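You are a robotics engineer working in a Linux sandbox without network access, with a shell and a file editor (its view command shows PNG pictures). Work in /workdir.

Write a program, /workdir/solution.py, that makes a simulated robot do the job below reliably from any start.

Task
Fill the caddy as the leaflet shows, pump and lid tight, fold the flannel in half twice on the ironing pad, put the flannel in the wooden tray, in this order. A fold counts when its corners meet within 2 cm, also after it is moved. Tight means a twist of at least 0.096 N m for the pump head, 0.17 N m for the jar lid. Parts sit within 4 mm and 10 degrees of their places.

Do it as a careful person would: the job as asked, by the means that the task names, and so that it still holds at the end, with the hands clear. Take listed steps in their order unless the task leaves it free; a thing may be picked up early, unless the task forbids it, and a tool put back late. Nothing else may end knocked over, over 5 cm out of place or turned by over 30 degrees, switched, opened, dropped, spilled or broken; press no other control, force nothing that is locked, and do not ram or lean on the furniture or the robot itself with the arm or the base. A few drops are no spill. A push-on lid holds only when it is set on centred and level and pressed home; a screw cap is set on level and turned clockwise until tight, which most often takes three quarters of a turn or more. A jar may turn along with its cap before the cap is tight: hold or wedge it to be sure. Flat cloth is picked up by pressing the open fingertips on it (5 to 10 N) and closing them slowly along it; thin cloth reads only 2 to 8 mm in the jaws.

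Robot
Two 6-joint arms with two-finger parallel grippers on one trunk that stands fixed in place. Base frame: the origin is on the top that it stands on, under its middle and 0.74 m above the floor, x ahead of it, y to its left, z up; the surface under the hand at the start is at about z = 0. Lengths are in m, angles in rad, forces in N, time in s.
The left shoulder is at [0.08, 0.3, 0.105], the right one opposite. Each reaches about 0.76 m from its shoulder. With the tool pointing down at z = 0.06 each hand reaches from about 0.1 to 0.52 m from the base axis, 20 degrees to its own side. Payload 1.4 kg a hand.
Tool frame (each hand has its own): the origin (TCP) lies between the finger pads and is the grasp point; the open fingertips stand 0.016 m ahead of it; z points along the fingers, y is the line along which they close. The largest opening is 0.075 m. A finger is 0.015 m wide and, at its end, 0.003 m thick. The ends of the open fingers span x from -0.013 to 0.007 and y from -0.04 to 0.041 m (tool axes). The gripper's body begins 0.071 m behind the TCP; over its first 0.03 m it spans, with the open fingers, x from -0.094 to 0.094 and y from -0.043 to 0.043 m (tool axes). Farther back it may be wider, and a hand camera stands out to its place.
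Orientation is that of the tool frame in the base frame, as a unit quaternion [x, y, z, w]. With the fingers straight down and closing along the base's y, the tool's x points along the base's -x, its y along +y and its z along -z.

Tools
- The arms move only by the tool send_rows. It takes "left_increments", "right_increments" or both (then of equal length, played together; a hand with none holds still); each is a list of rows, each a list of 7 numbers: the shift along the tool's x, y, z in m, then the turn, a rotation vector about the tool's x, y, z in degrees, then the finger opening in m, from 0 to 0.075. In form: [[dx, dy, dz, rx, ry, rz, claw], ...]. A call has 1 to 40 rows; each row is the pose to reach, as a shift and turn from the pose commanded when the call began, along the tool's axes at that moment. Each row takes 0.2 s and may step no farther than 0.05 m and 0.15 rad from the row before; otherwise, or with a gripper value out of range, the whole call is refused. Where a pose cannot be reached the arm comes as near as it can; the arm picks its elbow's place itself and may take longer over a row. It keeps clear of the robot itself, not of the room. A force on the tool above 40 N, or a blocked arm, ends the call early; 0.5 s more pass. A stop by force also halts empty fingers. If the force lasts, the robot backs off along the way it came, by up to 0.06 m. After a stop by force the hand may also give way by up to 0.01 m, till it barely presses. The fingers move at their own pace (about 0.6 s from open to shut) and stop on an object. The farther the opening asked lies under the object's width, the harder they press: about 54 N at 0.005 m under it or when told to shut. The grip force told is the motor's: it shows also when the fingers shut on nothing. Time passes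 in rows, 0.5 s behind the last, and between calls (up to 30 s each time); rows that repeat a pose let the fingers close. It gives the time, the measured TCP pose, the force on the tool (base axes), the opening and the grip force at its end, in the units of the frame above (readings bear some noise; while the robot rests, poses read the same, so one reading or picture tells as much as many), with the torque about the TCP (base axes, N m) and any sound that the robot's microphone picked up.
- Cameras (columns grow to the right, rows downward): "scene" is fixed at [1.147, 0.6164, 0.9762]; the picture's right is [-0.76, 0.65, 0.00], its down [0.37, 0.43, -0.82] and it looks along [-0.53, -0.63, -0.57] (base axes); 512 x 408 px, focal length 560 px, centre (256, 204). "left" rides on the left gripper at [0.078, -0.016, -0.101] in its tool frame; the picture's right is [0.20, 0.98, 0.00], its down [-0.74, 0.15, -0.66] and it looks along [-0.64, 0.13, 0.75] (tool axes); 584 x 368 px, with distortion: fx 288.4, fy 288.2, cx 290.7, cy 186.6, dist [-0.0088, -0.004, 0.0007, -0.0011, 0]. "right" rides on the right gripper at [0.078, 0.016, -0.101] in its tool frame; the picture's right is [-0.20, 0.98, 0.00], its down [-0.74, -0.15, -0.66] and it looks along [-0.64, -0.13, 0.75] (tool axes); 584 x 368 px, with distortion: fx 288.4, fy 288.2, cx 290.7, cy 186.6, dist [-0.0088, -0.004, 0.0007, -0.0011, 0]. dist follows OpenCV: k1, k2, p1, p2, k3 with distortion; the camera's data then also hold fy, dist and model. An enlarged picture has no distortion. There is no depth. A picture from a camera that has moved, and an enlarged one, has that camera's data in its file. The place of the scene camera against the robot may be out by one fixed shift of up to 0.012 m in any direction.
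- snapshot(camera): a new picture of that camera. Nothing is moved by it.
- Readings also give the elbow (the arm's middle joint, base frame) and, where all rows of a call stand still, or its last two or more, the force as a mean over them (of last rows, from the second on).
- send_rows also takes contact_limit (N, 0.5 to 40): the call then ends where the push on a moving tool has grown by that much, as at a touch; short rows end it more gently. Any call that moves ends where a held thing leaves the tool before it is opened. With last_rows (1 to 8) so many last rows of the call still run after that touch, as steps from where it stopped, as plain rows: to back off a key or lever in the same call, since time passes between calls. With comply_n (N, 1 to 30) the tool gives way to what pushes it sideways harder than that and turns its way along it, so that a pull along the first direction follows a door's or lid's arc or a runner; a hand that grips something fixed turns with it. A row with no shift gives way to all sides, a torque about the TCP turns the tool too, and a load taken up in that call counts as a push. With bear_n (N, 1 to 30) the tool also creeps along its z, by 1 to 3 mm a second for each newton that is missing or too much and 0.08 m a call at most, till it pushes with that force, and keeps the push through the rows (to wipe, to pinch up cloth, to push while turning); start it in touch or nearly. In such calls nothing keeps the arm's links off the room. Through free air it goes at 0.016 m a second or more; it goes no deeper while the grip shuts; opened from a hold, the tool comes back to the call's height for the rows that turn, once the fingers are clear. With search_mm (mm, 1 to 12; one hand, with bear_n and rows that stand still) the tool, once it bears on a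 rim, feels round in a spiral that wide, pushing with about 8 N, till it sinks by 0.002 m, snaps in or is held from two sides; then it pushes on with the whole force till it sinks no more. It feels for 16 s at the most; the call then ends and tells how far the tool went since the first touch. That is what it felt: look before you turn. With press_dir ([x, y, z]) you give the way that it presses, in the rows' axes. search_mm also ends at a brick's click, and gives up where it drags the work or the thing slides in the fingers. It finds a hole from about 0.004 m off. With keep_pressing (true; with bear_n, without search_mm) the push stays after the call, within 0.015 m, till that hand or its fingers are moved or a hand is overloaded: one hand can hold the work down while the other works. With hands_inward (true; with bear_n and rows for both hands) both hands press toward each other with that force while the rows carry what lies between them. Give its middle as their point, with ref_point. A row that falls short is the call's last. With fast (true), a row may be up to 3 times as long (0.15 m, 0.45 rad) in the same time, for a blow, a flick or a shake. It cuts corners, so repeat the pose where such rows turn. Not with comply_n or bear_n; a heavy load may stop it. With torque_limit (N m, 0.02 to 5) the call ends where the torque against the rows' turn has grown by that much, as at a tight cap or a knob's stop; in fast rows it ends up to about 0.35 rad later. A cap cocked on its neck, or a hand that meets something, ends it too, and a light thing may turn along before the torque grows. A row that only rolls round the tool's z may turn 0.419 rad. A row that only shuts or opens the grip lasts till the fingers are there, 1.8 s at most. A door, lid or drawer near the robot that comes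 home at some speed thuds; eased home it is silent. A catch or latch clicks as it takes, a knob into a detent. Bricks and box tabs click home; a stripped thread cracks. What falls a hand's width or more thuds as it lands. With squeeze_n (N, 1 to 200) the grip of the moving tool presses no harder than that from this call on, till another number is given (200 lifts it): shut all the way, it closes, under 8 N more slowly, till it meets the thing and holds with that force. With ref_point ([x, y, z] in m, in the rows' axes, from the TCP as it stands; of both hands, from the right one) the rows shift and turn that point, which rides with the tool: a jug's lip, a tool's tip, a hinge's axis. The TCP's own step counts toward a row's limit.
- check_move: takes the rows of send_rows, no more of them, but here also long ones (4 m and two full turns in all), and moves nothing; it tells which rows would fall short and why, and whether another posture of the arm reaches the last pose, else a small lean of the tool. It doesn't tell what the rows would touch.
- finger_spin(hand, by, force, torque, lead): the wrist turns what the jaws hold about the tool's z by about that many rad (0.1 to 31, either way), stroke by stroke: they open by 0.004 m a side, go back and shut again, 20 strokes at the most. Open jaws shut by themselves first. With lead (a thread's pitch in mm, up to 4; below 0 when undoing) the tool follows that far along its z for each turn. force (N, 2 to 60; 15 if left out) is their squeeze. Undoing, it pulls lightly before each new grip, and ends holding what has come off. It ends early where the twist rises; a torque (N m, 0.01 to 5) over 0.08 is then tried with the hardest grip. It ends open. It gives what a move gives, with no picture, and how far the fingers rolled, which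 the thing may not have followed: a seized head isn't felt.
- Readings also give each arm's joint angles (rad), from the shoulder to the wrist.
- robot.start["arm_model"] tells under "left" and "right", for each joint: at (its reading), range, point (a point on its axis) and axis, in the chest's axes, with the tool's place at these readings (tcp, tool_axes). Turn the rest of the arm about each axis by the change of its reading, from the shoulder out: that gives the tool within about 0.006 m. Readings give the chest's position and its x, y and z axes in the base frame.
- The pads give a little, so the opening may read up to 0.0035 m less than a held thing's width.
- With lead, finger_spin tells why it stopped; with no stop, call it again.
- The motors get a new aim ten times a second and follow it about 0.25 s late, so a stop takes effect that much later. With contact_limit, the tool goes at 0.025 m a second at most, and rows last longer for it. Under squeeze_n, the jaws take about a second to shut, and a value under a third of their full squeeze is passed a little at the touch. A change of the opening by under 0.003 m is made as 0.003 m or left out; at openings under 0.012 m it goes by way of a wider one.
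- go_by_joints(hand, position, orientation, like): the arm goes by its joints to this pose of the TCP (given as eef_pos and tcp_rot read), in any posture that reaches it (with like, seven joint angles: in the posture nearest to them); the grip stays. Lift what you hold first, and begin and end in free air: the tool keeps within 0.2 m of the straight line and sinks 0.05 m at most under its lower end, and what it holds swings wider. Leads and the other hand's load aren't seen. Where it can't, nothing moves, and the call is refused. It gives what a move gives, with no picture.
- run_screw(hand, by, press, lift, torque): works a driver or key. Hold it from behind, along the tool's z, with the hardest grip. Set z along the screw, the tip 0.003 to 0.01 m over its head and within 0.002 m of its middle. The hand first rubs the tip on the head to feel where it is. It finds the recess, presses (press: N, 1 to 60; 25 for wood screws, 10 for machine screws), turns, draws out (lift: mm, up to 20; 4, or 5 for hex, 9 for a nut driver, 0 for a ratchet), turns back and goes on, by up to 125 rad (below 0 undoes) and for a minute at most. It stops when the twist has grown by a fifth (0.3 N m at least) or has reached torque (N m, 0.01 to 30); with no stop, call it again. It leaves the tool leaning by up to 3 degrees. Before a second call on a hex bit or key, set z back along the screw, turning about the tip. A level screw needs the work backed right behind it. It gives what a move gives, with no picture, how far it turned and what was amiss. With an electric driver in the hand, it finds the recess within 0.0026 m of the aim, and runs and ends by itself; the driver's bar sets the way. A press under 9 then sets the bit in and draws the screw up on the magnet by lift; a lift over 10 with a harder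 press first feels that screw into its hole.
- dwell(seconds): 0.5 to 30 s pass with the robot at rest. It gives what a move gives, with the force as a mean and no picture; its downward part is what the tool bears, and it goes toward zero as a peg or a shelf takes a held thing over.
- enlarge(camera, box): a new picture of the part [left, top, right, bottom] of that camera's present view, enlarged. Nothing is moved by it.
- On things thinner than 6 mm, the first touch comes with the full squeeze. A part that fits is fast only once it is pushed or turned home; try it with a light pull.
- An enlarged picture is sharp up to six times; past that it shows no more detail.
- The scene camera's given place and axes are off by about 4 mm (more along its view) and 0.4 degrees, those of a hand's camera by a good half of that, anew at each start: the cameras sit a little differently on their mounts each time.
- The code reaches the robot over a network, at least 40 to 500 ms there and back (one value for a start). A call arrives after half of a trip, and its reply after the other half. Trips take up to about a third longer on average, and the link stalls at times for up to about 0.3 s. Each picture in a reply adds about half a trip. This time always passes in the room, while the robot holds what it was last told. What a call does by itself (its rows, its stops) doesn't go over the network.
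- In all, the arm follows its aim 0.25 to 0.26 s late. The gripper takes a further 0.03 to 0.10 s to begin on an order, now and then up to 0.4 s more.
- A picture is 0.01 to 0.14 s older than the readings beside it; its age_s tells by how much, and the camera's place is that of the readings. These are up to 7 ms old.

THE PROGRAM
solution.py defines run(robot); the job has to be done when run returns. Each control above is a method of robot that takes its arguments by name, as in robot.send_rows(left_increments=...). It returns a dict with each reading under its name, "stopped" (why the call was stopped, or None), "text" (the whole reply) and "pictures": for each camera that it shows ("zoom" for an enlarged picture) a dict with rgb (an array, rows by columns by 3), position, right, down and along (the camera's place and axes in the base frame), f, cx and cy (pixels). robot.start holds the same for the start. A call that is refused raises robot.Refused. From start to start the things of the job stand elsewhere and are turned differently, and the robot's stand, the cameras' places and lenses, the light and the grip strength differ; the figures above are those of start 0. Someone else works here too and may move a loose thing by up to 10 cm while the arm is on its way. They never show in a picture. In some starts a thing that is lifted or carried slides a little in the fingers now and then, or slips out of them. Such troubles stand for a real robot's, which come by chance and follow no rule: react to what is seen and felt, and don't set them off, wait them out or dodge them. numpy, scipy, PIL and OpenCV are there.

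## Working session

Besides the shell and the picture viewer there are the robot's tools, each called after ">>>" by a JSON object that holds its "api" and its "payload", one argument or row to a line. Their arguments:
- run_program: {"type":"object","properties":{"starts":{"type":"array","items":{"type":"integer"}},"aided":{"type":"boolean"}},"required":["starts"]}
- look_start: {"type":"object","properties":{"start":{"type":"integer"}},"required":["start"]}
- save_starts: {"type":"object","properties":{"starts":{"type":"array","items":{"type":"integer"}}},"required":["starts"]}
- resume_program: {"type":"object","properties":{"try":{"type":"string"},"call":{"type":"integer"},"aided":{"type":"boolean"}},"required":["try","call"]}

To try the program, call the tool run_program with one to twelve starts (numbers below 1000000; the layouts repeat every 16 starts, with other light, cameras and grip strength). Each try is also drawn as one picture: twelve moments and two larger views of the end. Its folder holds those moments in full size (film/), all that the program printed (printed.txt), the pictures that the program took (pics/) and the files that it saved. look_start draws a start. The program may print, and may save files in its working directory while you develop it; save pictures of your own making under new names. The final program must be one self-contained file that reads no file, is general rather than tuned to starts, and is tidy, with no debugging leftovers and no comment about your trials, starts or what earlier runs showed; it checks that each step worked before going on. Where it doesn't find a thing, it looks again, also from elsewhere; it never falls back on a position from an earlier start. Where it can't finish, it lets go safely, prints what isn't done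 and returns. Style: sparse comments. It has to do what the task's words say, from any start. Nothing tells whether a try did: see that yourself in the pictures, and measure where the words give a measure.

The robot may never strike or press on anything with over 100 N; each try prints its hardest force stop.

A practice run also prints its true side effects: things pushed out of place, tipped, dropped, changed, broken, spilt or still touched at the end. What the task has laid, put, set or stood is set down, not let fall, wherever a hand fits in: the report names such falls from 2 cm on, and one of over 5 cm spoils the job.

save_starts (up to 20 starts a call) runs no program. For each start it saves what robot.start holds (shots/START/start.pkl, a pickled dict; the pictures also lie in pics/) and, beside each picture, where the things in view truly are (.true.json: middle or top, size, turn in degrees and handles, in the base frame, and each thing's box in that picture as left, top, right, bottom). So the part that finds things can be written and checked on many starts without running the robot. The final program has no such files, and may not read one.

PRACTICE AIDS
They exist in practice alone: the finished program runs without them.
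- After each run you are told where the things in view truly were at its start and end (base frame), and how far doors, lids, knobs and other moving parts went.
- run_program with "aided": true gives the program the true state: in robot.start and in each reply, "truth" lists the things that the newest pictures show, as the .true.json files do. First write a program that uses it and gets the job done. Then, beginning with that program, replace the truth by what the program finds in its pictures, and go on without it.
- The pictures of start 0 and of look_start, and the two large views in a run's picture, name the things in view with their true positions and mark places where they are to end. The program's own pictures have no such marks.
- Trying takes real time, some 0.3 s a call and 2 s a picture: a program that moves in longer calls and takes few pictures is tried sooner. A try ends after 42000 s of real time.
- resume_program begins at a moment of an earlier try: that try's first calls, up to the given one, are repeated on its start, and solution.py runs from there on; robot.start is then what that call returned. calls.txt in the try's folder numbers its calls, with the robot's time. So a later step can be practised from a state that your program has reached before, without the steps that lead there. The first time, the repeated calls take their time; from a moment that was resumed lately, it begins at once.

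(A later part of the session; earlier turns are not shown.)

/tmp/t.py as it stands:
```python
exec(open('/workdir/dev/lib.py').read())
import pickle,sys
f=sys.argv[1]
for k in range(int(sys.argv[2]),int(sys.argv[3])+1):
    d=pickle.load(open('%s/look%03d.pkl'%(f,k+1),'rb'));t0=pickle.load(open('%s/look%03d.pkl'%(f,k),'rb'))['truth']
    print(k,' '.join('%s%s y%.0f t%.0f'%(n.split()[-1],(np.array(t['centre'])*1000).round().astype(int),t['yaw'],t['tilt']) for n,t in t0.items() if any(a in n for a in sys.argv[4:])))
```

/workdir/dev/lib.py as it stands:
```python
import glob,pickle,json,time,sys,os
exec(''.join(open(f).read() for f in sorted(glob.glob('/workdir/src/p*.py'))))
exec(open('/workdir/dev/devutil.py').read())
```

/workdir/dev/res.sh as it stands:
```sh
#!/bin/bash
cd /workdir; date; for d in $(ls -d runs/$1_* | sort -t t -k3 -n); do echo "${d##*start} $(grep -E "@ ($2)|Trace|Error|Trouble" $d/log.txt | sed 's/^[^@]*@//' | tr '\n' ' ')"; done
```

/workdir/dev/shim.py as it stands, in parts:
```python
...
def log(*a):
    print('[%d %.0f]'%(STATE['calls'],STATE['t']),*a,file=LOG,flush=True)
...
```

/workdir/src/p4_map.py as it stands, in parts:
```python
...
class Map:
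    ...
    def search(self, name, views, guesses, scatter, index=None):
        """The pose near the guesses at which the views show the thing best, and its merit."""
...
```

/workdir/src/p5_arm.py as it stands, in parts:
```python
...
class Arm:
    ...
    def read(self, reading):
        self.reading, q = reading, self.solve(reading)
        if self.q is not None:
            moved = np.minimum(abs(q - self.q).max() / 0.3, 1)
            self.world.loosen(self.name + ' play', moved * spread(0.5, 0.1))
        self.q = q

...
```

```bash
cd /workdir; ls runs/045_start134 | grep -vE 'look|ckpt|shot' ; ls runs/045_start134/film; cat > /tmp/v.py <<'EOF'
exec(open('/workdir/dev/lib.py').read())
f=sys.argv[1];ims=[]
for k in sys.argv[2:]:
    ims.append(cv2.imread('%s/look%03d.jpg'%(f,int(k))))
S=np.vstack([cv2.resize(i,(1300,int(i.shape[0]*1300/i.shape[1]))) for i in ims]);cv2.imwrite('/tmp/v.png',S)
EOF
python /tmp/v.py runs/045_start134 5 6; sed -n '/look#5 /p;/look#6 /p' runs/045_start134/log.txt | cut -c150-700; cat dev/shim.py | head -70
```

```text
calls.txt
film
film.png
log.txt
pics
printed.txt
solution.py
00_0s.png
01_43s.png
02_99s.png
03_147s.png
04_247s.png
05_345s.png
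06_528s.png
07_729s.png
08_914s.png
09_1067s.png
10_1207s.png
11_1290s.png
9 sha8 pum9 ERR bottle[-11  -3  -1] jar[-12  -1   0] holder[-11  -1  -1] tealight[-11   0   0] shade[-12   0  -1] dish[-10   0   0] rest[-12  -1   0] soap[-11   0   0] lid[-11  -1   0] caddy[-1 -3  0] block[-11  -1   0]
 bottle[-10  -5  -3] jar[-12  -1   0] holder[-11  -1  -1] tealight[-11   0   0] shade[-12   0  -1] dish[-10   0   0] rest[-12  -1   0] soap[-11   0   0] lid[-11  -1   0] caddy[ 1 -3  0] block[-11  -1   0]

# ======== dev shim
import os, sys, time, pickle, traceback
LOG=open('log.txt','w');STATE=dict(calls=0,truth={},t=0,pic=0)
def log(*a):
    print('[%d %.0f]'%(STATE['calls'],STATE['t']),*a,file=LOG,flush=True)
class Cap_(BaseException): pass
class Spy:
    def __init__(s,robot): s.r=robot;s.start=robot.start;s.Refused=robot.Refused;s.note(robot.start)
    def note(s,r):
        if r.get('truth'):
            for t in r['truth']: STATE['truth'][t['name']]=t
        STATE['t']=r.get('time',STATE['t'])
    def __getattr__(s,n):
        f=getattr(s.r,n)
        def g(**k):
            if STATE['t']>STATE.get('cap',2300): raise Cap_('cap')
            r=f(**k);STATE['calls']+=1;s.note(r)
            for c,p in (r.get('pictures') or {}).items(): p['file']=os.path.abspath('pics/%03d_%s.png'%(STATE['calls'],c));p['call']=STATE['calls']
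            if n not in('snapshot','enlarge'):
                hs=[h for h in('left','right') if h+'_increments' in k] or [k.get('hand','right')]
                rows=k.get(hs[0]+'_increments',[])
                extra=[l for l in r['text'].split('\n') if not l.startswith(('left_','right_','time','chest','right joints allow','left joints allow'))]
                log('  ',n,len(rows),{a:(np.round(b,2).tolist() if isinstance(b,list) else b) for a,b in k.items() if 'incr' not in a},
                    *['%s p%s F%s M%s w%.1f g%.0f'%(h[0],(np.array(r[h+'_eef_pos'])*1000).round(1),np.array(r[h+'_wrist_force']),np.array(r[h+'_torque']),r[h+'_gripper_width']*1000,r[h+'_gripper_force']) for h in hs],r['stopped'] or '',' | '.join(extra)[:400])
            return r
        return g
def errors(w):
    out=[]
    for t in STATE['truth'].values():
        n=NAMES.get(t['name'],'pump' if t['name']=='pump head' else None)
        if n in w.things and n not in('leaflet','pad','tray'):
            h={'pump':0}.get(n,t['size'][2]/2);c=carry(w[n],h*Z[None])[0];e=(c-t['centre'])*1000
            if n=='pump': e[2]=(w[n][2,3]+0.040-t['foot_top_z'][1])*1000;e[:2]=0
            if norm(e)>2.5: out.append('%s%s'%(n,e.round(0).astype(int)))
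    return ' '.join(out)
_vinit=View.__init__
def vinit(s,p,c): _vinit(s,p,c);s.picture=p
View.__init__=vinit
def ckpt(eyes,tag=''):
    pickle.dump(dict(state_of(eyes),whole=eyes.whole.picture,S=STATE),open('ckpt%d.pkl'%STATE['calls'],'wb'));log('CKPT',STATE['calls'],tag)
def resume(robot,path):
    d=pickle.load(open(path,'rb'));STATE.update(d['S'])
    return rebuild(d,robot,d['whole'])
def tr(*names):
    return ' '.join('%s%s y%.0f t%.0f'%(n.split()[-1],(np.array(t['centre'])*1000).round().astype(int),t['yaw'],t['tilt']) for n,t in STATE['truth'].items() if any(k in n for k in names))
_look=Eyes.look
def look(self,views,pushed=None):
    pickle.dump(dict(touched=pushed,state=state_of(self),truth=STATE['truth'],views=[(v.camera,{k:x for k,x in v.picture.items() if k!='rgb'}) for v in views]),open('look%03d.pkl'%(STATE['pic']+1),'wb'))
    t0=time.process_time();m=_look(self,views,pushed);w=self.world
    held=[a.held for a in w.arms.values() if a.held]
    STATE['pic']+=1
    log('look#%d'%STATE['pic'],'cpu %.1f'%(time.process_time()-t0),'MOVED %s'%list(m) if m else '',' || '.join(' '.join('%s%.0f'%(n[:3],10*a.mean()) for n,a in v.match.items()) for v in views),'ERR',errors(w))
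    cv2.imwrite('look%03d.jpg'%STATE['pic'],sheet([draw(w,v,1.3) for v in views[:2]],2),[cv2.IMWRITE_JPEG_QUALITY,85])
    return m
Eyes.look=look
def traced(cls,*names):
    for n in names:
        def mk(n,f):
            def g(self,*a,**k):
                t0=time.process_time();log('>',n,*[x for x in a if isinstance(x,(str,float,int))]);r=f(self,*a,**k)
                show=lambda x:('Grip(m%.1f pitch%.0f yaw%.0f side%d way%s)'%(x.merit*1000,x.pitch/DEG,np.degrees(np.arctan2(-x.tool[0,1],x.tool[1,1])),x.side,x.way.round(1)) if isinstance(x,Grip) else ' '.join(map(show,x)) if isinstance(x,tuple) else str(place_of(x)) if isinstance(x,np.ndarray) and x.shape==(4,4) else str(x))
                log('<',n,show(r),'cpu %.1f'%(time.process_time()-t0))
                if n in('survey','install','bring'): ckpt(self.eyes,n)
                return r
            return g
        if hasattr(cls,n): setattr(cls,n,mk(n,getattr(cls,n)))
traced(Caddy,'survey','plan','grasp','sweep','bring','release','install')

_run=run
```

View /tmp/v.png

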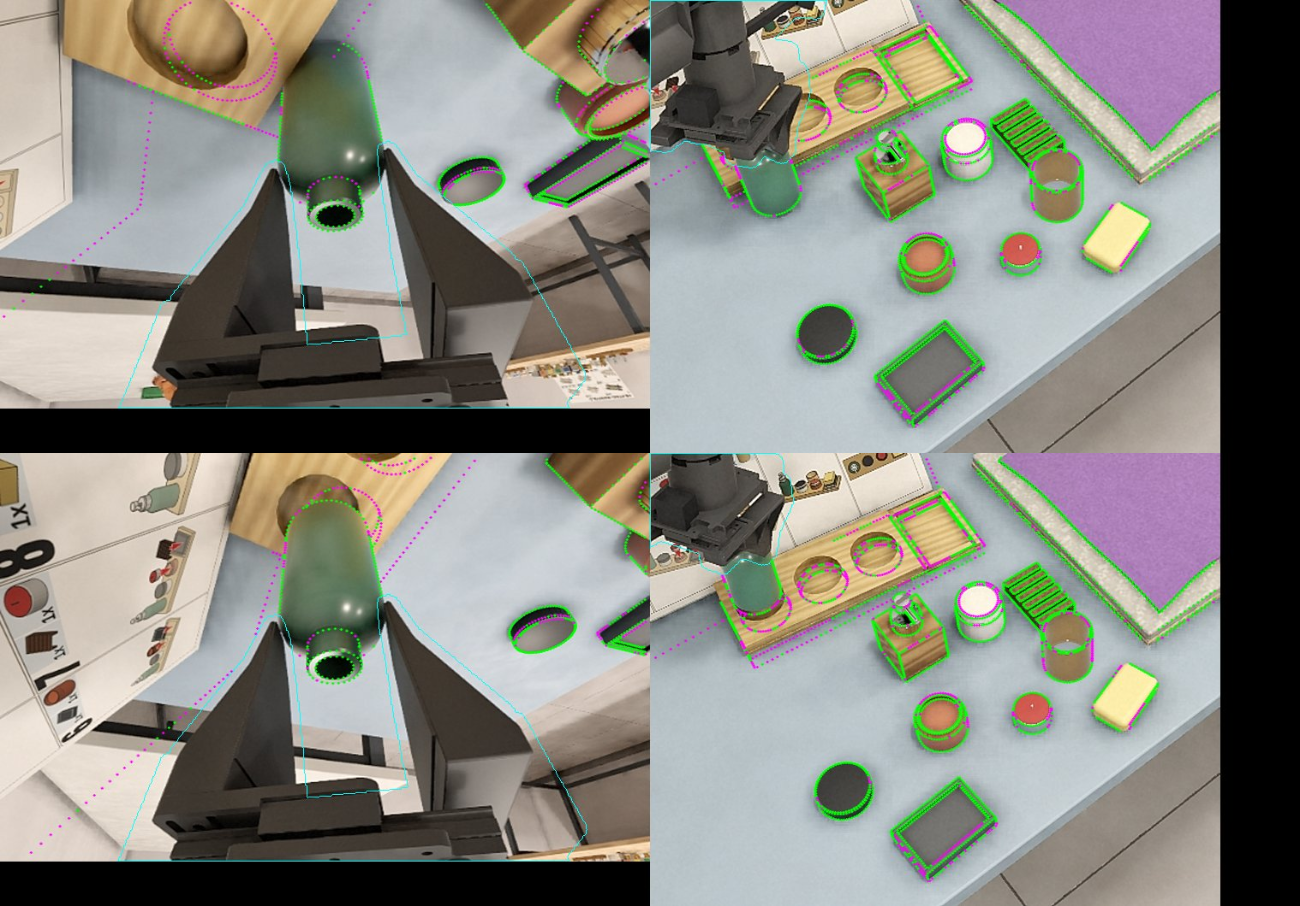

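```bash
cd /workdir; grep -n 'TW lid 95 N36' runs/045_start134/log.txt; awk 'NR>=578 && NR<=600' runs/045_start134/log.txt | cut -c1-170; python /tmp/t.py runs/045_start134 84 94 caddy "cream jar" lid | cut -c1-200
```

```text
585:[392 733] @ TW lid 95 N36 0.27 before 199 [214,-696]97
[389 720]    send_rows 6 {} r p[ 202.7 -741.5   81.9] F[-0.8  1.   1.5] M[ 0.05  0.01 -0.08] w62.5 g0  
[389 720]    stroke miss [-1.2  1.  -0.7]
[390 722]    send_rows 2 {'squeeze_n': 200} r p[ 203.  -741.3   81.9] F[-0.9  1.4 -0.3] M[-0.02  0.   -0.01] w50.5 g59  
[390 722] @ GR [-1.2  1.  -0.7] -0.6
[390 722] < grasp True cpu 1.2
[391 729]    send_rows 34 {} r p[ 215.4 -736.2   62.4] F[-3.9  0.7 31.2] M[0.11 0.21 0.27] w50.5 g59  
[392 733]    send_rows 12 {} r p[ 213.3 -761.6  177.6] F[-1.1  0.1 -3. ] M[-0.02 -0.05  0.01] w50.5 g59  
[392 733] @ TW lid 95 N36 0.27 before 199 [214,-696]97
[392 733] > release jar
[393 735]    send_rows 2 {} r p[ 213.3 -764.1  186.4] F[-0.7 -0.6 -1.6] M[ 0.04 -0.03  0.05] w61.5 g0  
[394 736]    send_rows 5 {} r p[ 212.7 -762.9  236.1] F[ 3.  -3.4  2.4] M[-0.01  0.02  0.  ] w61.5 g0  
[394 736] < release None cpu 0.0
[396 736] look#90 cpu 4.3  lea3 pum10 fin10 || cad9 fla10 pad9 lea4 bot8 lid4 dis8 res10 hol8 tea8 jar5 soa8 blo9 sha8 pum7 ERR bottle[-12  -1   0] jar[-15  -3  -9] holde
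[396 736] < install None cpu 21.6
[396 736] CKPT 396 install
[396 736] @ T lid 736
[396 736] > install holder
[396 736] > plan holder
[396 736] < plan Grip(m11.4 pitch0 yaw60 side0 way[0. 0. 1.]) None cpu 0.5
[396 736] > grasp holder
[397 750]    send_rows 35 {} r p[ 416.6 -671.8   92.4] F[ 5.8 -4.7  0.9] M[-0.11 -0.06 -0.06] w61.5 g0  
[399 750] look#91 cpu 0.4  fla10 pad10 dis7 res9 hol4 tea6 soa6 blo6 fin10 || cad9 fla10 pad9 lea5 bot8 lid4 dis9 res10 hol10 tea7 jar6 soa9 blo10 sha8 pum6 ERR bottle[-1
[400 754]    send_rows 6 {} r p[ 402.  -653.9   59.1] F[ 2.3 -1.6  3.5] M[ 0.04 -0.05 -0.04] w61.5 g0  
84 jar[ 224 -727   27] y108 t0 lid[ 224 -727   46] y11 t0 caddy[ 221 -691    9] y96 t0 leaflet[  31 -683  133] y85 t0
85 jar[ 224 -727   27] y108 t0 lid[ 224 -727   46] y11 t0 caddy[ 221 -691    9] y96 t0 leaflet[  31 -683  133] y85 t0
86 jar[ 224 -727   27] y108 t0 lid[ 224 -727   46] y11 t0 caddy[ 221 -691    9] y96 t0 leaflet[  31 -683  133] y85 t0
87 jar[ 223 -727   27] y74 t0 lid[ 223 -727   45] y-87 t0 caddy[ 221 -691    9] y96 t0 leaflet[  31 -683  133] y85 t0
88 jar[ 223 -727   27] y74 t0 lid[ 223 -727   45] y-87 t0 caddy[ 221 -691    9] y96 t0 leaflet[  31 -683  133] y85 t0
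89 jar[ 223 -727   27] y74 t0 lid[ 223 -727   45] y-87 t0 caddy[ 221 -691    9] y96 t0 leaflet[  31 -683  133] y85 t0
90 jar[ 223 -731   36] y-10 t70 lid[ 223 -714   42] y177 t70 caddy[ 215 -696    9] y97 t0 leaflet[  31 -683  133] y85 t0
91 jar[ 223 -731   36] y-10 t70 lid[ 223 -714   42] y177 t70 caddy[ 215 -696    9] y97 t0 leaflet[  31 -683  133] y85 t0
92 jar[ 223 -731   36] y-10 t70 lid[ 223 -714   42] y177 t70 caddy[ 215 -696    9] y97 t0 leaflet[  31 -683  133] y85 t0
93 jar[ 223 -731   36] y-10 t70 lid[ 223 -714   42] y177 t70 caddy[ 215 -696    9] y97 t0 leaflet[  31 -683  133] y85 t0
94 jar[ 223 -731   36] y-10 t70 lid[ 223 -714   42] y177 t70 caddy[ 215 -696    9] y97 t0 leaflet[  31 -683  133] y85 t0
```

```bash
cd /workdir; sed -n '390,393p' runs/045_start134/calls.txt | cut -c1-300; cat > /tmp/rel.py <<'EOF'
import glob,re,numpy as np
out=[]
for f in sorted(glob.glob('runs/0[34]*_start*/log.txt')):
    L=open(f).read().split('\n')
    for i,l in enumerate(L):
        m=re.search(r'@ TW (\w+) (\d+) N(\d+) (\S+)',l)
        if m and 'send_rows' in L[i-1] and 'send_rows' in L[i-2]:
            g=lambda s:[np.array(x.split(),float) for x in re.findall(r'[pFM]\[([^\]]*)\]',s)[:3]]
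            a,b=g(L[i-2]),g(L[i-1])
            if len(a)==3 and len(b)==3: out.append((f[5:-8],m[1],int(m[3]),m[4],b[0]-a[0],a[0],a[1],L[i-2].split('g')[-1][2:80]))
print(len(out),sum(o[2]>20 for o in out))
for o in out:
    if np.linalg.norm(o[4])>19: print(o)
print(np.percentile([o[4][2] for o in out if o[2]>30],[5,50,95]),np.percentile([o[6][2] for o in out if o[2]>30],[5,50,95]))
EOF
python /tmp/rel.py | cut -c1-260
```

```text
390 721.8 s send_rows
391 729.4 s send_rows
392 733.2 s send_rows
393 734.6 s send_rows
730 225
('042_start96', 'lid', 8, '0.06', array([ 4.5, -9.9, 15.7]), array([ 234.8, -651.2,   44.4]), array([-1.2,  1.4,  1.4]), '  ')
('042_start97', 'pump', 8, '0.11', array([ -0.2,  -2.2, -27.5]), array([ 187.7, -855. ,  174.1]), array([-1.8,  2.7, 10.3]), '  ')
('045_start134', 'lid', 36, '0.27', array([ -2.1, -25.4, 115.2]), array([ 215.4, -736.2,   62.4]), array([-3.9,  0.7, 31.2]), '  ')
[ 9.8  11.4  14.68] [26.92  29.3   31.195]
```

```bash
cd /workdir; dev/res.sh 045 'F1|SEC|OV|PU|SH|TO_|SQU' | cut -c1-330; cat src/p8_cloth.py src/p9_run.py
```

```text
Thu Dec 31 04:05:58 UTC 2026
132  F1 [[4,-14],[-10,0]]  SEC [[-6,0],[0,0],[2,-6],[3,7]] **13**  OV 8  OV 15  PU [17,18,24,11] z [20,34,40,49] 13  SH l51 w9.4 [-2,-14,42]  TO_ [[-4,3],[0,-4],[3,-8],[1,9]] **17**  SQU [[-4,-1],[1,-2],[2,-1],[0,4]] **7** 
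133  F1 [[7,-16],[-15,-2]]  SEC [[-6,2],[4,1],[1,-7],[1,5]] **12**  OV -15  OV 8  OV 11  PU [4,8,17,5] z [25,33,40,47] 14  SH l43 w9.3 [-2,-14,43]  TO_ [[-4,4],[2,-2],[1,-8],[1,6]] **14**  SQU [[-4,4],[2,-2],[1,-8],[1,6]] **14** 
134  F1 [[5,-14],[-9,4]]  SEC [[-5,0],[1,1],[0,-6],[4,6]] **13**  OV -24  OV 2  OV 12  PU [6,10,18,0] z [25,32,38,43] 18  SH l45 w8.8 [-2,-14,41]  TO_ [[-3,2],[2,-3],[1,-8],[0,10]] **18**  SQU [[-4,3],[1,-4],[2,-7],[1,8]] **14** 
135  F1 [[2,-14],[-42,4]]  SEC [[-11,5],[28,4],[-8,-9],[-10,-1]] **39**  OV -36  OV 19  PU [15,5,27,15] z [20,29,30,33] 42  SH l47 w15.3 [5,-19,38]  TO_ [[-24,57],[29,-10],[3,-31],[-8,-16]] **92**  SQU [[-24,65],[30,-14],[3,-33],[-9,-19]] **102** 
136  F1 [[4,-13],[-4,2]]  SEC [[0,-3],[1,-3],[1,-2],[-3,9]] **14**  OV 3  OV 14  PU [14,15,14,3] z [24,36,42,51] 12  SH l51 w9.4 [-2,-11,40]  TO_ [[1,-2],[0,-8],[-1,-1],[-1,10]] **18**  SQU [[0,-1],[0,-4],[0,-3],[-1,8]] **12** 
137  F1 [[10,-16],[-1,-4]]  SEC [[-4,7],[-4,2],[-1,-9],[8,1]] **16**  OV -2  OV 7  OV 16  PU [14,19,29,17] z [24,32,39,53] 16  SH l55 w9.1 [0,-12,42]  TO_ [[-1,5],[-3,-3],[0,-8],[4,7]] **16**  SQU [[-1,-1],[-2,-1],[1,0],[3,2]] **6** 
138  F1 [[13,-16],[-5,-1]]  SEC [[-4,0],[1,-5],[-6,0],[8,5]] **14**  OV -7  OV 13  PU [11,16,13,6] z [24,33,38,47] 15  SH l47 w9.4 [-2,-14,41]  TO_ [[-3,0],[3,-9],[-5,-1],[5,10]] **19**  SQU [[-5,1],[3,-4],[-5,-3],[6,6]] **14** 
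139  F1 [[10,-15],[6,-2]]  SEC [[3,6],[-2,2],[-6,-8],[6,1]] **17**  OV -24  OV 13  PU [11,14,25,15] z [25,30,36,54] 17  SH l47 w8.7 [-1,-13,41]  TO_ [[5,7],[0,-1],[-5,-10],[0,4]] **20**  SQU [[5,6],[1,-3],[-3,-4],[-2,1]] **13** 
140  F1 [[20,-22],[-17,0]]  SEC [[-8,4],[6,-3],[-10,2],[11,-4]] **22**  OV -5  OV 14  PU [16,22,19,22] z [21,35,39,44] 20  SH l53 w9.6 [-1,-14,40]  TO_ [[-8,6],[6,-7],[-7,0],[10,1]] **19**  SQU [[-8,5],[6,-3],[-8,0],[10,-2]] **20** 
141  F1 [[11,-15],[-6,-6]]  SEC [[-2,-3],[4,-5],[-6,0],[5,7]] **13**  OV -8  OV 14  PU [15,23,17,10] z [18,37,39,52] 13  SH l51 w9.2 [-3,-14,43]  TO_ [[2,0],[0,-8],[-5,0],[3,8]] **16**  SQU [[2,0],[1,-6],[-6,-1],[3,7]] **13** 
142  F1 [[-7,-12],[-3,8]]  SEC [[-23,-55],[-30,-24],[-37,-28],[90,106]] **196**  OV 14  PU [-25,-55,-45,-156] z [25,36,25,25] 170  SH l51 w7.5 [-1,-14,47]  TO_ [[5,109],[-47,32],[-80,-148],[121,7]] **271**  SQU [[6,124],[-54,13],[-65,-155],[113,18]] **287** 
143  F1 [[17,-20],[-7,-2]]  SEC [[-6,14],[-3,6],[-2,-11],[12,-10]] **30**  OV -2  OV 18  PU [-1,8,25,23] z [25,33,38,41] 31  SH l51 w8.9 [0,-11,40]  TO_ [[-3,14],[-3,3],[-4,-10],[10,-7]] **24**  SQU [[-3,10],[-3,0],[-4,-5],[10,-5]] **20** 
# ---------------------------------------------------------------- the flannel
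# u runs away from the robot and v to its left, both along the cloth's sides.

SIDE = 0.282
SPAN = 0.207
PAD = 0.1645


def heading(direction):
    return np.arctan2(direction[1], direction[0])


def at_height(p, z):
    return p * [1, 1, 0] + z * MM * Z


def arc(A, B):
    """Poses that carry a hem over from A to B without dragging the cloth below."""
    shares = np.linspace(0, 1, 7)[1:, None]
    shares = 0.6 * shares + 0.2 * (1 - np.cos(np.pi * shares))
    rise = 0.035 * (np.sin(np.pi * shares) + 1 - abs(2 * shares - 1))
    return posed(A @ small(shares * between(A, B)), tips(A) + shares * (tips(B) - tips(A)) + rise * Z)


class Outline:
    """The flannel's outline in a view, where no arm is in front of it."""

    def __init__(self, view):
        fine = cv2.resize(view.purple, None, fx=2, fy=2, interpolation=cv2.INTER_CUBIC)
        if not view.cloth.any():
            raise Trouble('the flannel is not in sight')
        level = max(0.3 * np.median(view.purple[view.cloth]), 0.05)
        patches = cv2.findContours((fine > level).astype(np.uint8), cv2.RETR_EXTERNAL, cv2.CHAIN_APPROX_NONE)[0]
        least = max([1000] + [0.15 * cv2.contourArea(patch) for patch in patches])
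        patches = [(patch[:, 0] - 0.5) / 2 for patch in patches if cv2.contourArea(patch) > least]
        if not patches:
            raise Trouble('the flannel is not in sight')
        uv = np.array([np.vstack([np.roll(patch, k, 0) for patch in patches]) for k in (0, 6, -6)])
        self.eye, self.open = place_of(view.T), ~view.look_up(view.covered, uv[0])
        self.rays = np.dstack([(uv - view.centre) / view.f, np.ones(uv.shape[:2])]) @ view.T[:3, :3].T

    def points(self, z):
        return self.eye + self.rays * (z * MM - self.eye[2]) / self.rays[..., 2:]

    def extent(self, u, low, high):
        """The least rectangle round it: its middle, its axis nearest to u, and its sizes along and across that."""
        P = np.array([self.points(z)[0, self.open | (self.open.mean() < 0.3)] for z in (low, high)])
        angle = cv2.minAreaRect(P[0, :, :2].astype(np.float32) / MM)[2] * DEG
        axes = turn(Z, heading(u) + wrap(angle - heading(u), np.pi / 2))[:3, :3]
        first, last = (P @ axes).min(1).max(0), (P @ axes).max(1).min(0)
        return at_height(axes @ (first + last) / 2, 0), axes[:, 0], (last - first)[:2]

    def beyond(self, point, outward, low, high, reach=0.035):
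        """How far outward of the point the side beside it lies; a side that faces the camera shows its low edge."""
        P = self.points(low if (self.eye - point) @ outward > 0 else high) - point
        beside = (abs(P[0] @ np.cross(Z, outward)) < 15 * MM) & (abs(P[0] @ outward) < reach)
        beside &= self.open & (abs(unit(P[1] - P[2]) @ outward) < 0.5)
        return np.median(P[0, beside] @ outward) if beside.sum() > 10 else 0

    def corner(self, guess, inward, insets, high, reach=0.035):
        """A corner near the guess, from where its two sides lie at these distances from it."""
        for _ in range(2):
            for a, b, inset in zip(inward, inward[::-1], insets):
                guess = guess - a * self.beyond(guess + inset * MM * b, -a, 23.5, high, reach)
        return at_height(guess, 0)


class Flannel:
    """Folds the flannel toward the robot with both hands, then from right to left, and takes it to the tray."""

    def __init__(self, world, eyes, right, left):
        self.world, self.eyes, self.right, self.left = world, eyes, right, left
        self.u = X

    @property
    def axes(self):
        return self.u, np.cross(Z, self.u)

    def look(self, arm):
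        self.eyes.look([self.eyes.hand(arm), self.eyes.around(self.world['pad'], 0.19)])

    def outline(self, *names):
        corners = [carry(self.world[name], 1.15 * SHAPES[name].points) for name in names]
        view = self.eyes.zoom(np.vstack(corners + [points + 0.04 * Z for points in corners]))
        self.world.aim(view)
        return Outline(view)

    def drift(self, name, least=4 * MM):
        """How the pad or the tray has been moved since the last look, or None."""
        before = self.world[name]
        self.eyes.look([self.eyes.around(before, 0.21)])
        after = self.world[name]
        if norm(place_of(after) - place_of(before)) > least:
            return shift(place_of(after)) @ turn(Z, wrap(yaw_of(after) - yaw_of(before), np.pi / 2)) @ shift(-place_of(before))

    def level(self, arm, p, yaw, room=0.25):
        """Fingertips level at p and closing across the bearing yaw, as upright as the joints allow."""
        poses = posed(aimed(heading(self.u) + yaw * DEG, np.arange(0, 46, 2) * DEG), p)
        rooms = [arm.joints(poses @ shift(side * Y))[1] for side in (-0.03, 0, 0.03)]
        return poses[np.minimum(np.min(rooms, 0), room).argmax()]

    def hover(self, arm, T, width):
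        """Looks from over a pose, which tells how the arm errs there."""
        arm.claw, arm.gripping = width, False
        arm.go(arm.within_reach(raised(T, 0.04)[None])[0])
        self.look(arm)

    def pinch(self, arm, T, width, inner, force, least):
        """Presses the open fingertips on the cloth and shuts them; the finger on the inner side keeps its place."""
        def press(rows):
            return arm.send(rows, bear_n=force, press_dir=(-arm.command[2, :3]).tolist(), squeeze_n=40)

        for force in (force, force + 1, force + 3):
            arm.glide(raised(T, 7 * MM), 8 * MM)
            arm.settle(raised(T, 6 * MM), END, 0.7 * MM, 2)
            press([[0] * 6 + [width]] * 8)
            arm.claw, arm.gripping = 0, True
            for _ in range(5):
                way = inner @ arm.command[:3, :3] / 2
                claws = np.r_[np.arange(arm.width - 8 * MM, 13 * MM, -8 * MM), 0, 0, 0]
                shifts = np.outer(arm.width + 8 * MM - np.maximum(claws - 8 * MM, 6 * MM), way)
                if press(np.c_[shifts, 0 * shifts, claws].tolist()):
                    break
            if arm.width > least * MM:
                return
            arm.jaws(width)
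            arm.glide(raised(arm.pose, 0.025))
            arm.command = arm.reading
        raise Trouble('the %s hand gets no hold of the flannel' % arm.name)

    @staticmethod
    def carry(ways, step=12 * MM, settle=0):
        arrived = move(ways, step)
        for _ in range(settle):
            if arrived and max(norm(tips(way[-1]) - arm.tip) for arm, way in ways.items()) > 1.5 * MM:
                arrived = move({arm: [posed(arm.pose, tips(way[-1]))] for arm, way in ways.items()}, trust=0.9)
        if not arrived or min(arm.width for arm in ways) < MM:
            raise Trouble('the flannel was not carried through: %s' % (next(iter(ways)).halted or 'it slipped'))

    def lift(self, arms, height):
        self.carry({arm: [raised(arm.pose, height)] for arm in arms})
        for arm in arms:
            arm.command = arm.reading

    def lay(self, goals):
        """Carries what the hands hold over to these poses, and after the pad should that be moved meanwhile."""
        self.carry({arm: arc(arm.pose, goal) for arm, goal in goals.items()}, 15 * MM, 2)
        drift = self.drift('pad')
        if drift is not None:
            self.u = drift[:3, :3] @ self.u
            self.carry({arm: [raised(goal, 0.02), raised(drift @ goal, 0.02), drift @ goal] for arm, goal in goals.items()}, settle=2)

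    @staticmethod
    def let_go(arms, width, back):
        for arm in arms:
            arm.claw, arm.gripping = width, False
        play({arm: np.array([arm.solve(arm.command)] * 3) for arm in arms})
        for arm in arms:
            move({arm: [raised(arm.pose @ shift(-away * Z), up) for away, up in ((0.03, 0.003), (back, 0.04))]})

    def give_up(self):
        """Lowers whatever cloth the hands hold, and lets it go."""
        arms = [arm for arm in (self.right, self.left) if arm.gripping]
        if arms:
            move({arm: [posed(arm.pose, at_height(arm.tip, min(arm.tip[2] / MM + 8, 50)))] for arm in arms}, trust=1)
            self.let_go(arms, 0.05, 0.04)

    def park(self, arm):
        spot, yaw = ((0.19, 0, 0), 0) if arm is self.left else ((0.14, -0.04, 0), -40)
        rest = posed(aimed(yaw * DEG, 0), at_height(arm.foot + spot, 125))
        if norm(arm.tip - tips(rest)) > 0.03:
            arm.go(arm.within_reach(rest[None])[0])

    def stand_clear(self):
        self.park(self.left)
        self.park(self.right)

    def far_grips(self):
        """The right hand takes the far side next to its corner, the left hand takes its corner on the diagonal."""
        corners = carry(self.world['flannel'], CORNERS * MM) + 25 * MM * Z
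        self.u = unit(np.cross(corners[2] - corners[3], Z))
        u, v = self.axes
        return (leaned(self.level(self.right, corners[0] + 43 * MM * v - 16 * MM * u, -90, 0.05), -u, 3),
                self.level(self.left, corners[1] - 21.5 * MM * unit(u + v), -45)), corners

    def near_grips(self, middle, held):
        """Where the hands lay the far corners on the near ones; they lean so that the corners flop outward."""
        u, v = self.axes
        spots = [middle + (length + short * MM) * u + aside * MM * v for length, short, aside in zip(held, (0, 5), (-91, 114))]
        tools = [posed(aimed(heading(u) - yaw * DEG, 0), at_height(p, 42)) for p, yaw in zip(spots, (90, 135))]
        return [leaned(T, T[:3, 1], 40) for T in tools]

    def first_fold(self):
        arms = right, left = self.right, self.left
        widths = 57 * MM, 67 * MM
        if 'flannel' not in self.world.things and not self.eyes.find(
                'flannel', [self.eyes.around(self.world['pad'], 0.21)], self.world['pad'] @ turn(Z, -yaw_of(self.world['pad'])), 0.1, 0.5, 0.3):
            raise Trouble('the flannel does not lie flat')
        for i, arm in enumerate(arms):
            near = self.far_grips()[1][2:].mean(0)
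            pull = np.clip(0.225 - near[0], 0.03, 0.07)
            self.hover(arm, self.near_grips(near + pull * self.u, (0.043, 0.035))[i], 0.05)
            self.hover(arm, self.far_grips()[0][i], widths[i])
        grips, (u, v) = self.far_grips()[0], self.axes
        self.world.forget('flannel')
        self.pinch(left, grips[1], widths[1], -unit(u + v), 6, 1.5)
        self.pinch(right, grips[0], widths[0], -u, 6, 1.5)
        if self.drift('pad', 8 * MM) is not None:
            raise Trouble('the pad was moved')
        self.lift(arms, 12 * MM)
        slack = SPAN - (left.tip - right.tip) @ v
        taut = {arm: shift(4 * MM * Z + side * slack / 2 * v) @ arm.pose for arm, side in zip(arms, (-1, 1))}
        self.carry({arm: [T, shift(pull * u + 4 * MM * v + 8 * MM * Z) @ T] for arm, T in taut.items()}, settle=1)
        outline = self.outline('pad')
        near = [outline.corner(arm.tip - length * MM * u - side * inset * MM * v, (u, side * v), (22, 22), 27.3, 0.015)
                for arm, length, inset, side in zip(arms, (238.5, 247.5), (38, 35), (1, -1))]
        self.u = unit(np.cross(near[1] - near[0], Z))
        goals = self.near_grips(np.mean(near, 0), [SIDE - (arm.tip - p) @ self.u for arm, p in zip(arms, near)])
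        self.carry({arm: [shift(15 * MM * Z - 20 * MM * u) @ arm.pose] for arm in arms})
        self.lay(dict(zip(arms, goals)))
        self.let_go(arms, 0.03, 0.036)

    def second_fold(self, outline, middle, size):
        arm, (u, v) = self.right, self.axes
        ends = [outline.corner(middle - size[0] / 2 * u - side * size[1] / 2 * v, (u, side * v), insets, 32.5)
                for side, insets in ((1, (22, 25)), (-1, (45, 50)))]
        self.u = unit(np.cross(ends[1] - ends[0], Z))
        u, v = self.axes

        def landing(end, held):
            return leaned(posed(aimed(heading(u), 0), at_height(end + 0.046 * u - held * v, 50)), -v, 45)

        self.hover(arm, landing(ends[1] - 0.02 * v, 0.055), 0.05)
        grip = leaned(self.level(arm, at_height(ends[0] + 0.05 * u + 0.022 * v, 31), 0), v, 6)
        self.hover(arm, grip, OPEN)
        self.pinch(arm, grip, OPEN, v, 8, 5)
        if self.drift('pad', 8 * MM) is not None:
            raise Trouble('the pad was moved')
        self.lift([arm], 12 * MM)
        self.carry({arm: [shift(0.01 * Z - 0.03 * v) @ arm.pose]})
        outline = self.outline('pad')
        end = outline.corner(ends[1] + ((arm.tip - ends[1]) @ v + 0.232) * v, (u, -v), (45, 50), 32)
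        goal = landing(end, SIDE - (end - arm.tip) @ v)
        self.carry({arm: [shift(15 * MM * Z + 20 * MM * v) @ arm.pose]})
        self.lay({arm: goal})
        self.let_go([arm], 0.03, 0.07)

    def axes_of(self, name):
        T = self.world[name]
        self.u = turn(Z, heading(self.u) + wrap(yaw_of(T) - heading(self.u), np.pi / 2))[:3, 0]
        return place_of(T), *self.axes

    def dustpan(self, lip, lean, width=OPEN):
        """The left hand leaning toward the pad, with its lower fingertip at the lip."""
        u, v = self.axes
        T = leaned(aimed(heading(u), 0), -v, lean)
        return posed(T, lip - width / 2 * T[:3, 1])

    def take_stack(self, outline):
        """Pushes the stack's open end over the pad's side into the left hand, which shuts on all its layers."""
        right, left = self.right, self.left
        pad, u, v = self.axes_of('pad')
        middle, _, size = outline.extent(u, 23.5, 42)
        fold, end = (middle + side * size[1] / 2 * v for side in (-1, 1))
        fold, end = fold - v * outline.beyond(fold, -v, 30, 36), end + v * outline.beyond(end - 0.03 * u, v, 23.5, 42)
        push = (pad - end) @ v + PAD + 17 * MM

        def lip(out, z):
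            pad = place_of(self.world['pad'])
            return at_height(middle - 0.03 * u + ((pad - middle) @ v + PAD + out * MM) * v, z)

        def pusher(along, z=28):
            return posed(aimed(heading(-v), -18 * DEG), at_height(fold + along * v, z))

        leans = np.arange(55, 34, -2)
        gaps = left.clearance(np.array([self.dustpan(lip(5.5, 11), lean) for lean in leans]), OPEN, {'pad': 1})
        lean = leans[np.minimum(gaps, 3 * MM).argmax()]
        self.hover(right, pusher(-0.025), OPEN)
        self.hover(left, self.dustpan(lip(5.5, 11), lean), OPEN)
        if norm(place_of(self.world['pad']) - pad) > 8 * MM:
            raise Trouble('the pad was moved')
        for arm, T in ((left, self.dustpan(lip(5.5, 11), lean)), (right, pusher(-0.025))):
            arm.glide(T, 10 * MM)
            arm.settle(T, END, MM, 2)
        for _ in range(4):
            move({right: [pusher(push)]}, 6 * MM)
            view = self.eyes.hand(left)
            self.world.aim(view)
            short = -Outline(view).beyond(lip(13, 0) - 0.015 * u, v, 23, 23, 0.05)
            if short < 3.5 * MM:
                break
            push += short
        move({right: [pusher(push - 0.03, 30), pusher(push - 0.05, 90)]})
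        self.shut(lip, lean)
        if left.width < 7.5 * MM:
            raise Trouble('the left hand gets no hold of the flannel')
        self.park(right)

    def shut(self, lip, lean):
        left = self.left
        widths = np.linspace(OPEN, 0.012, 9)
        path = [self.dustpan(lip(out, z), lean, width) for out, z, width in zip(
            np.interp(range(9), (0, 2, 8), (5.5, 5, -8)), np.interp(range(9), (0, 2, 8), (14, 22, 40)), widths)]
        left.claw, left.gripping = 0, True
        left.send(np.c_[np.array(left.rows(left.joints(np.array(path))[0]))[:, :6], widths].tolist(), squeeze_n=40)
        left.jaws(0, 40)

    def to_tray(self, outline):
        """Lifts the stack by its open end and trails it down into the tray."""
        arm = self.left
        self.take_stack(outline)
        v = self.axes[1]
        self.carry({arm: [shift(0.03 * Z + 0.005 * v) @ arm.pose]})
        arm.command = arm.reading

        def over_tray(along, z, lean):
            middle, u, v = self.axes_of('tray')
            T = leaned(posed(aimed(heading(u), 0), at_height(middle - 0.028 * u + along * MM * v, z)), -v, lean)
            return posed(turn(Z, 6 * DEG) @ T, tips(T) + (along - 45) * MM * np.tan(-6 * DEG) * u)

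        self.carry({arm: [posed(arm.pose, at_height(arm.tip + 0.03 * v, 150)), over_tray(-35, 160, 45)]}, 18 * MM)
        self.drift('tray')
        self.carry({arm: [over_tray(*key) for key in ((-35, 160, 45), (-35, 120, 45), (0, 80, 45), (32, 45, 50), (45, 22, 50))]}, 11 * MM)
        self.let_go([arm], 0.04, 0.05)

    def square(self):
        """Pushes the stack by its fold against the tray's wall, which evens the layers at its open end."""
        arm = self.left

        def behind(along, z):
            middle, u, v = self.axes_of('tray')
            T = leaned(posed(aimed(heading(u), 0), at_height(middle - 0.018 * u + along * MM * v, z)), -v, 8)
            return arm.within_reach(T[None])[0]

        arm.claw = 2 * MM
        for _ in range(3):
            arm.go(behind(-89, 55))
            if 'tray' not in self.eyes.look([self.eyes.hand(arm), self.eyes.around(self.world['tray'], 0.15)]):
                break
        arm.stroke(behind(-89, 36))(behind(-89, 9))
        along = -30 if arm.tip[2] < 16 * MM else -71
        if along > -71:
            move({arm: [behind(along, 9)]}, 6 * MM)
        move({arm: [behind(along - 18, arm.tip[2] / MM + 1), behind(along - 20, 65)]}, 8 * MM)

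    def survey(self):
        """Finds what an arm has hidden so far, with the left arm swung out of the way if need be."""
        for bearing in (None, 60, -10, 90):
            if bearing is not None:
                self.left.go(posed(aimed(bearing * DEG, 0), at_height(self.left.foot + 0.22 * turn(Z, bearing * DEG)[:3, 0], 150)))
            if not self.missing():
                return
            self.eyes.find_furniture(self.eyes.scene())
            if not self.missing():
                return
        raise Trouble('not found: ' + ', '.join(self.missing()))

    def missing(self):
        return [name for name in ('flannel', 'pad', 'tray') if name not in self.world.things]

    def finish(self):
        """Does whichever step the flannel's outline calls for, till it lies folded in the tray."""
        world, reason, squared = self.world, 'the flannel is not in the tray', False
        self.stand_clear()
        self.survey()
        for _ in range(8):
            try:
                self.stand_clear()
                self.eyes.look([self.eyes.hand(self.right), self.eyes.scene()])
                middle = self.outline('pad', 'tray').extent(self.u, 20, 30)[0]
                place = min(('pad', 'tray'), key=lambda name: norm(place_of(world[name]) - middle))
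                outline = self.outline(place)
                middle, self.u, size = outline.extent(self.u, *((23.5, 40) if place == 'pad' else (10, 30)))
                if place == 'tray' and squared:
                    if size.max() < 0.2 and norm(place_of(world['tray']) - middle) < 0.05:
                        return
                    reason = 'the flannel does not lie folded in the tray'
                    break
                elif place == 'tray':
                    squared = True
                    self.square()
                elif size.min() > 0.21:
                    self.first_fold()
                elif size.max() > 0.21:
                    self.second_fold(outline, middle, size)
                else:
                    self.to_tray(outline)
            except Trouble as error:
                reason = str(error)
                self.give_up()
        raise Trouble(reason)




def run(robot):
    world = Map()
    eyes = Eyes(robot, world)
    right, left = Arm(robot, 'right', world), Arm(robot, 'left', world)
    caddy, flannel = Caddy(world, eyes, right), Flannel(world, eyes, right, left)
    undone = []

    def attempt(what, step, *args):
        try:
            step(*args)
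            return True
        except Exception as error:
            undone.append(what)
            print('Not done: %s (%s).' % (what, error))
            with suppress(Exception):
                caddy.give_up()
                flannel.give_up()

    if attempt('the whole job', caddy.survey):
        for name, part in PARTS.items():
            if 'the ' + part.base in undone:
                undone.append('the ' + name)
                print('Not done: the %s (its base is missing).' % name)
            else:
                attempt('the ' + name, caddy.install, name)
        attempt('the flannel', flannel.finish)
    attempt('clearing the hands', flannel.stand_clear)
```

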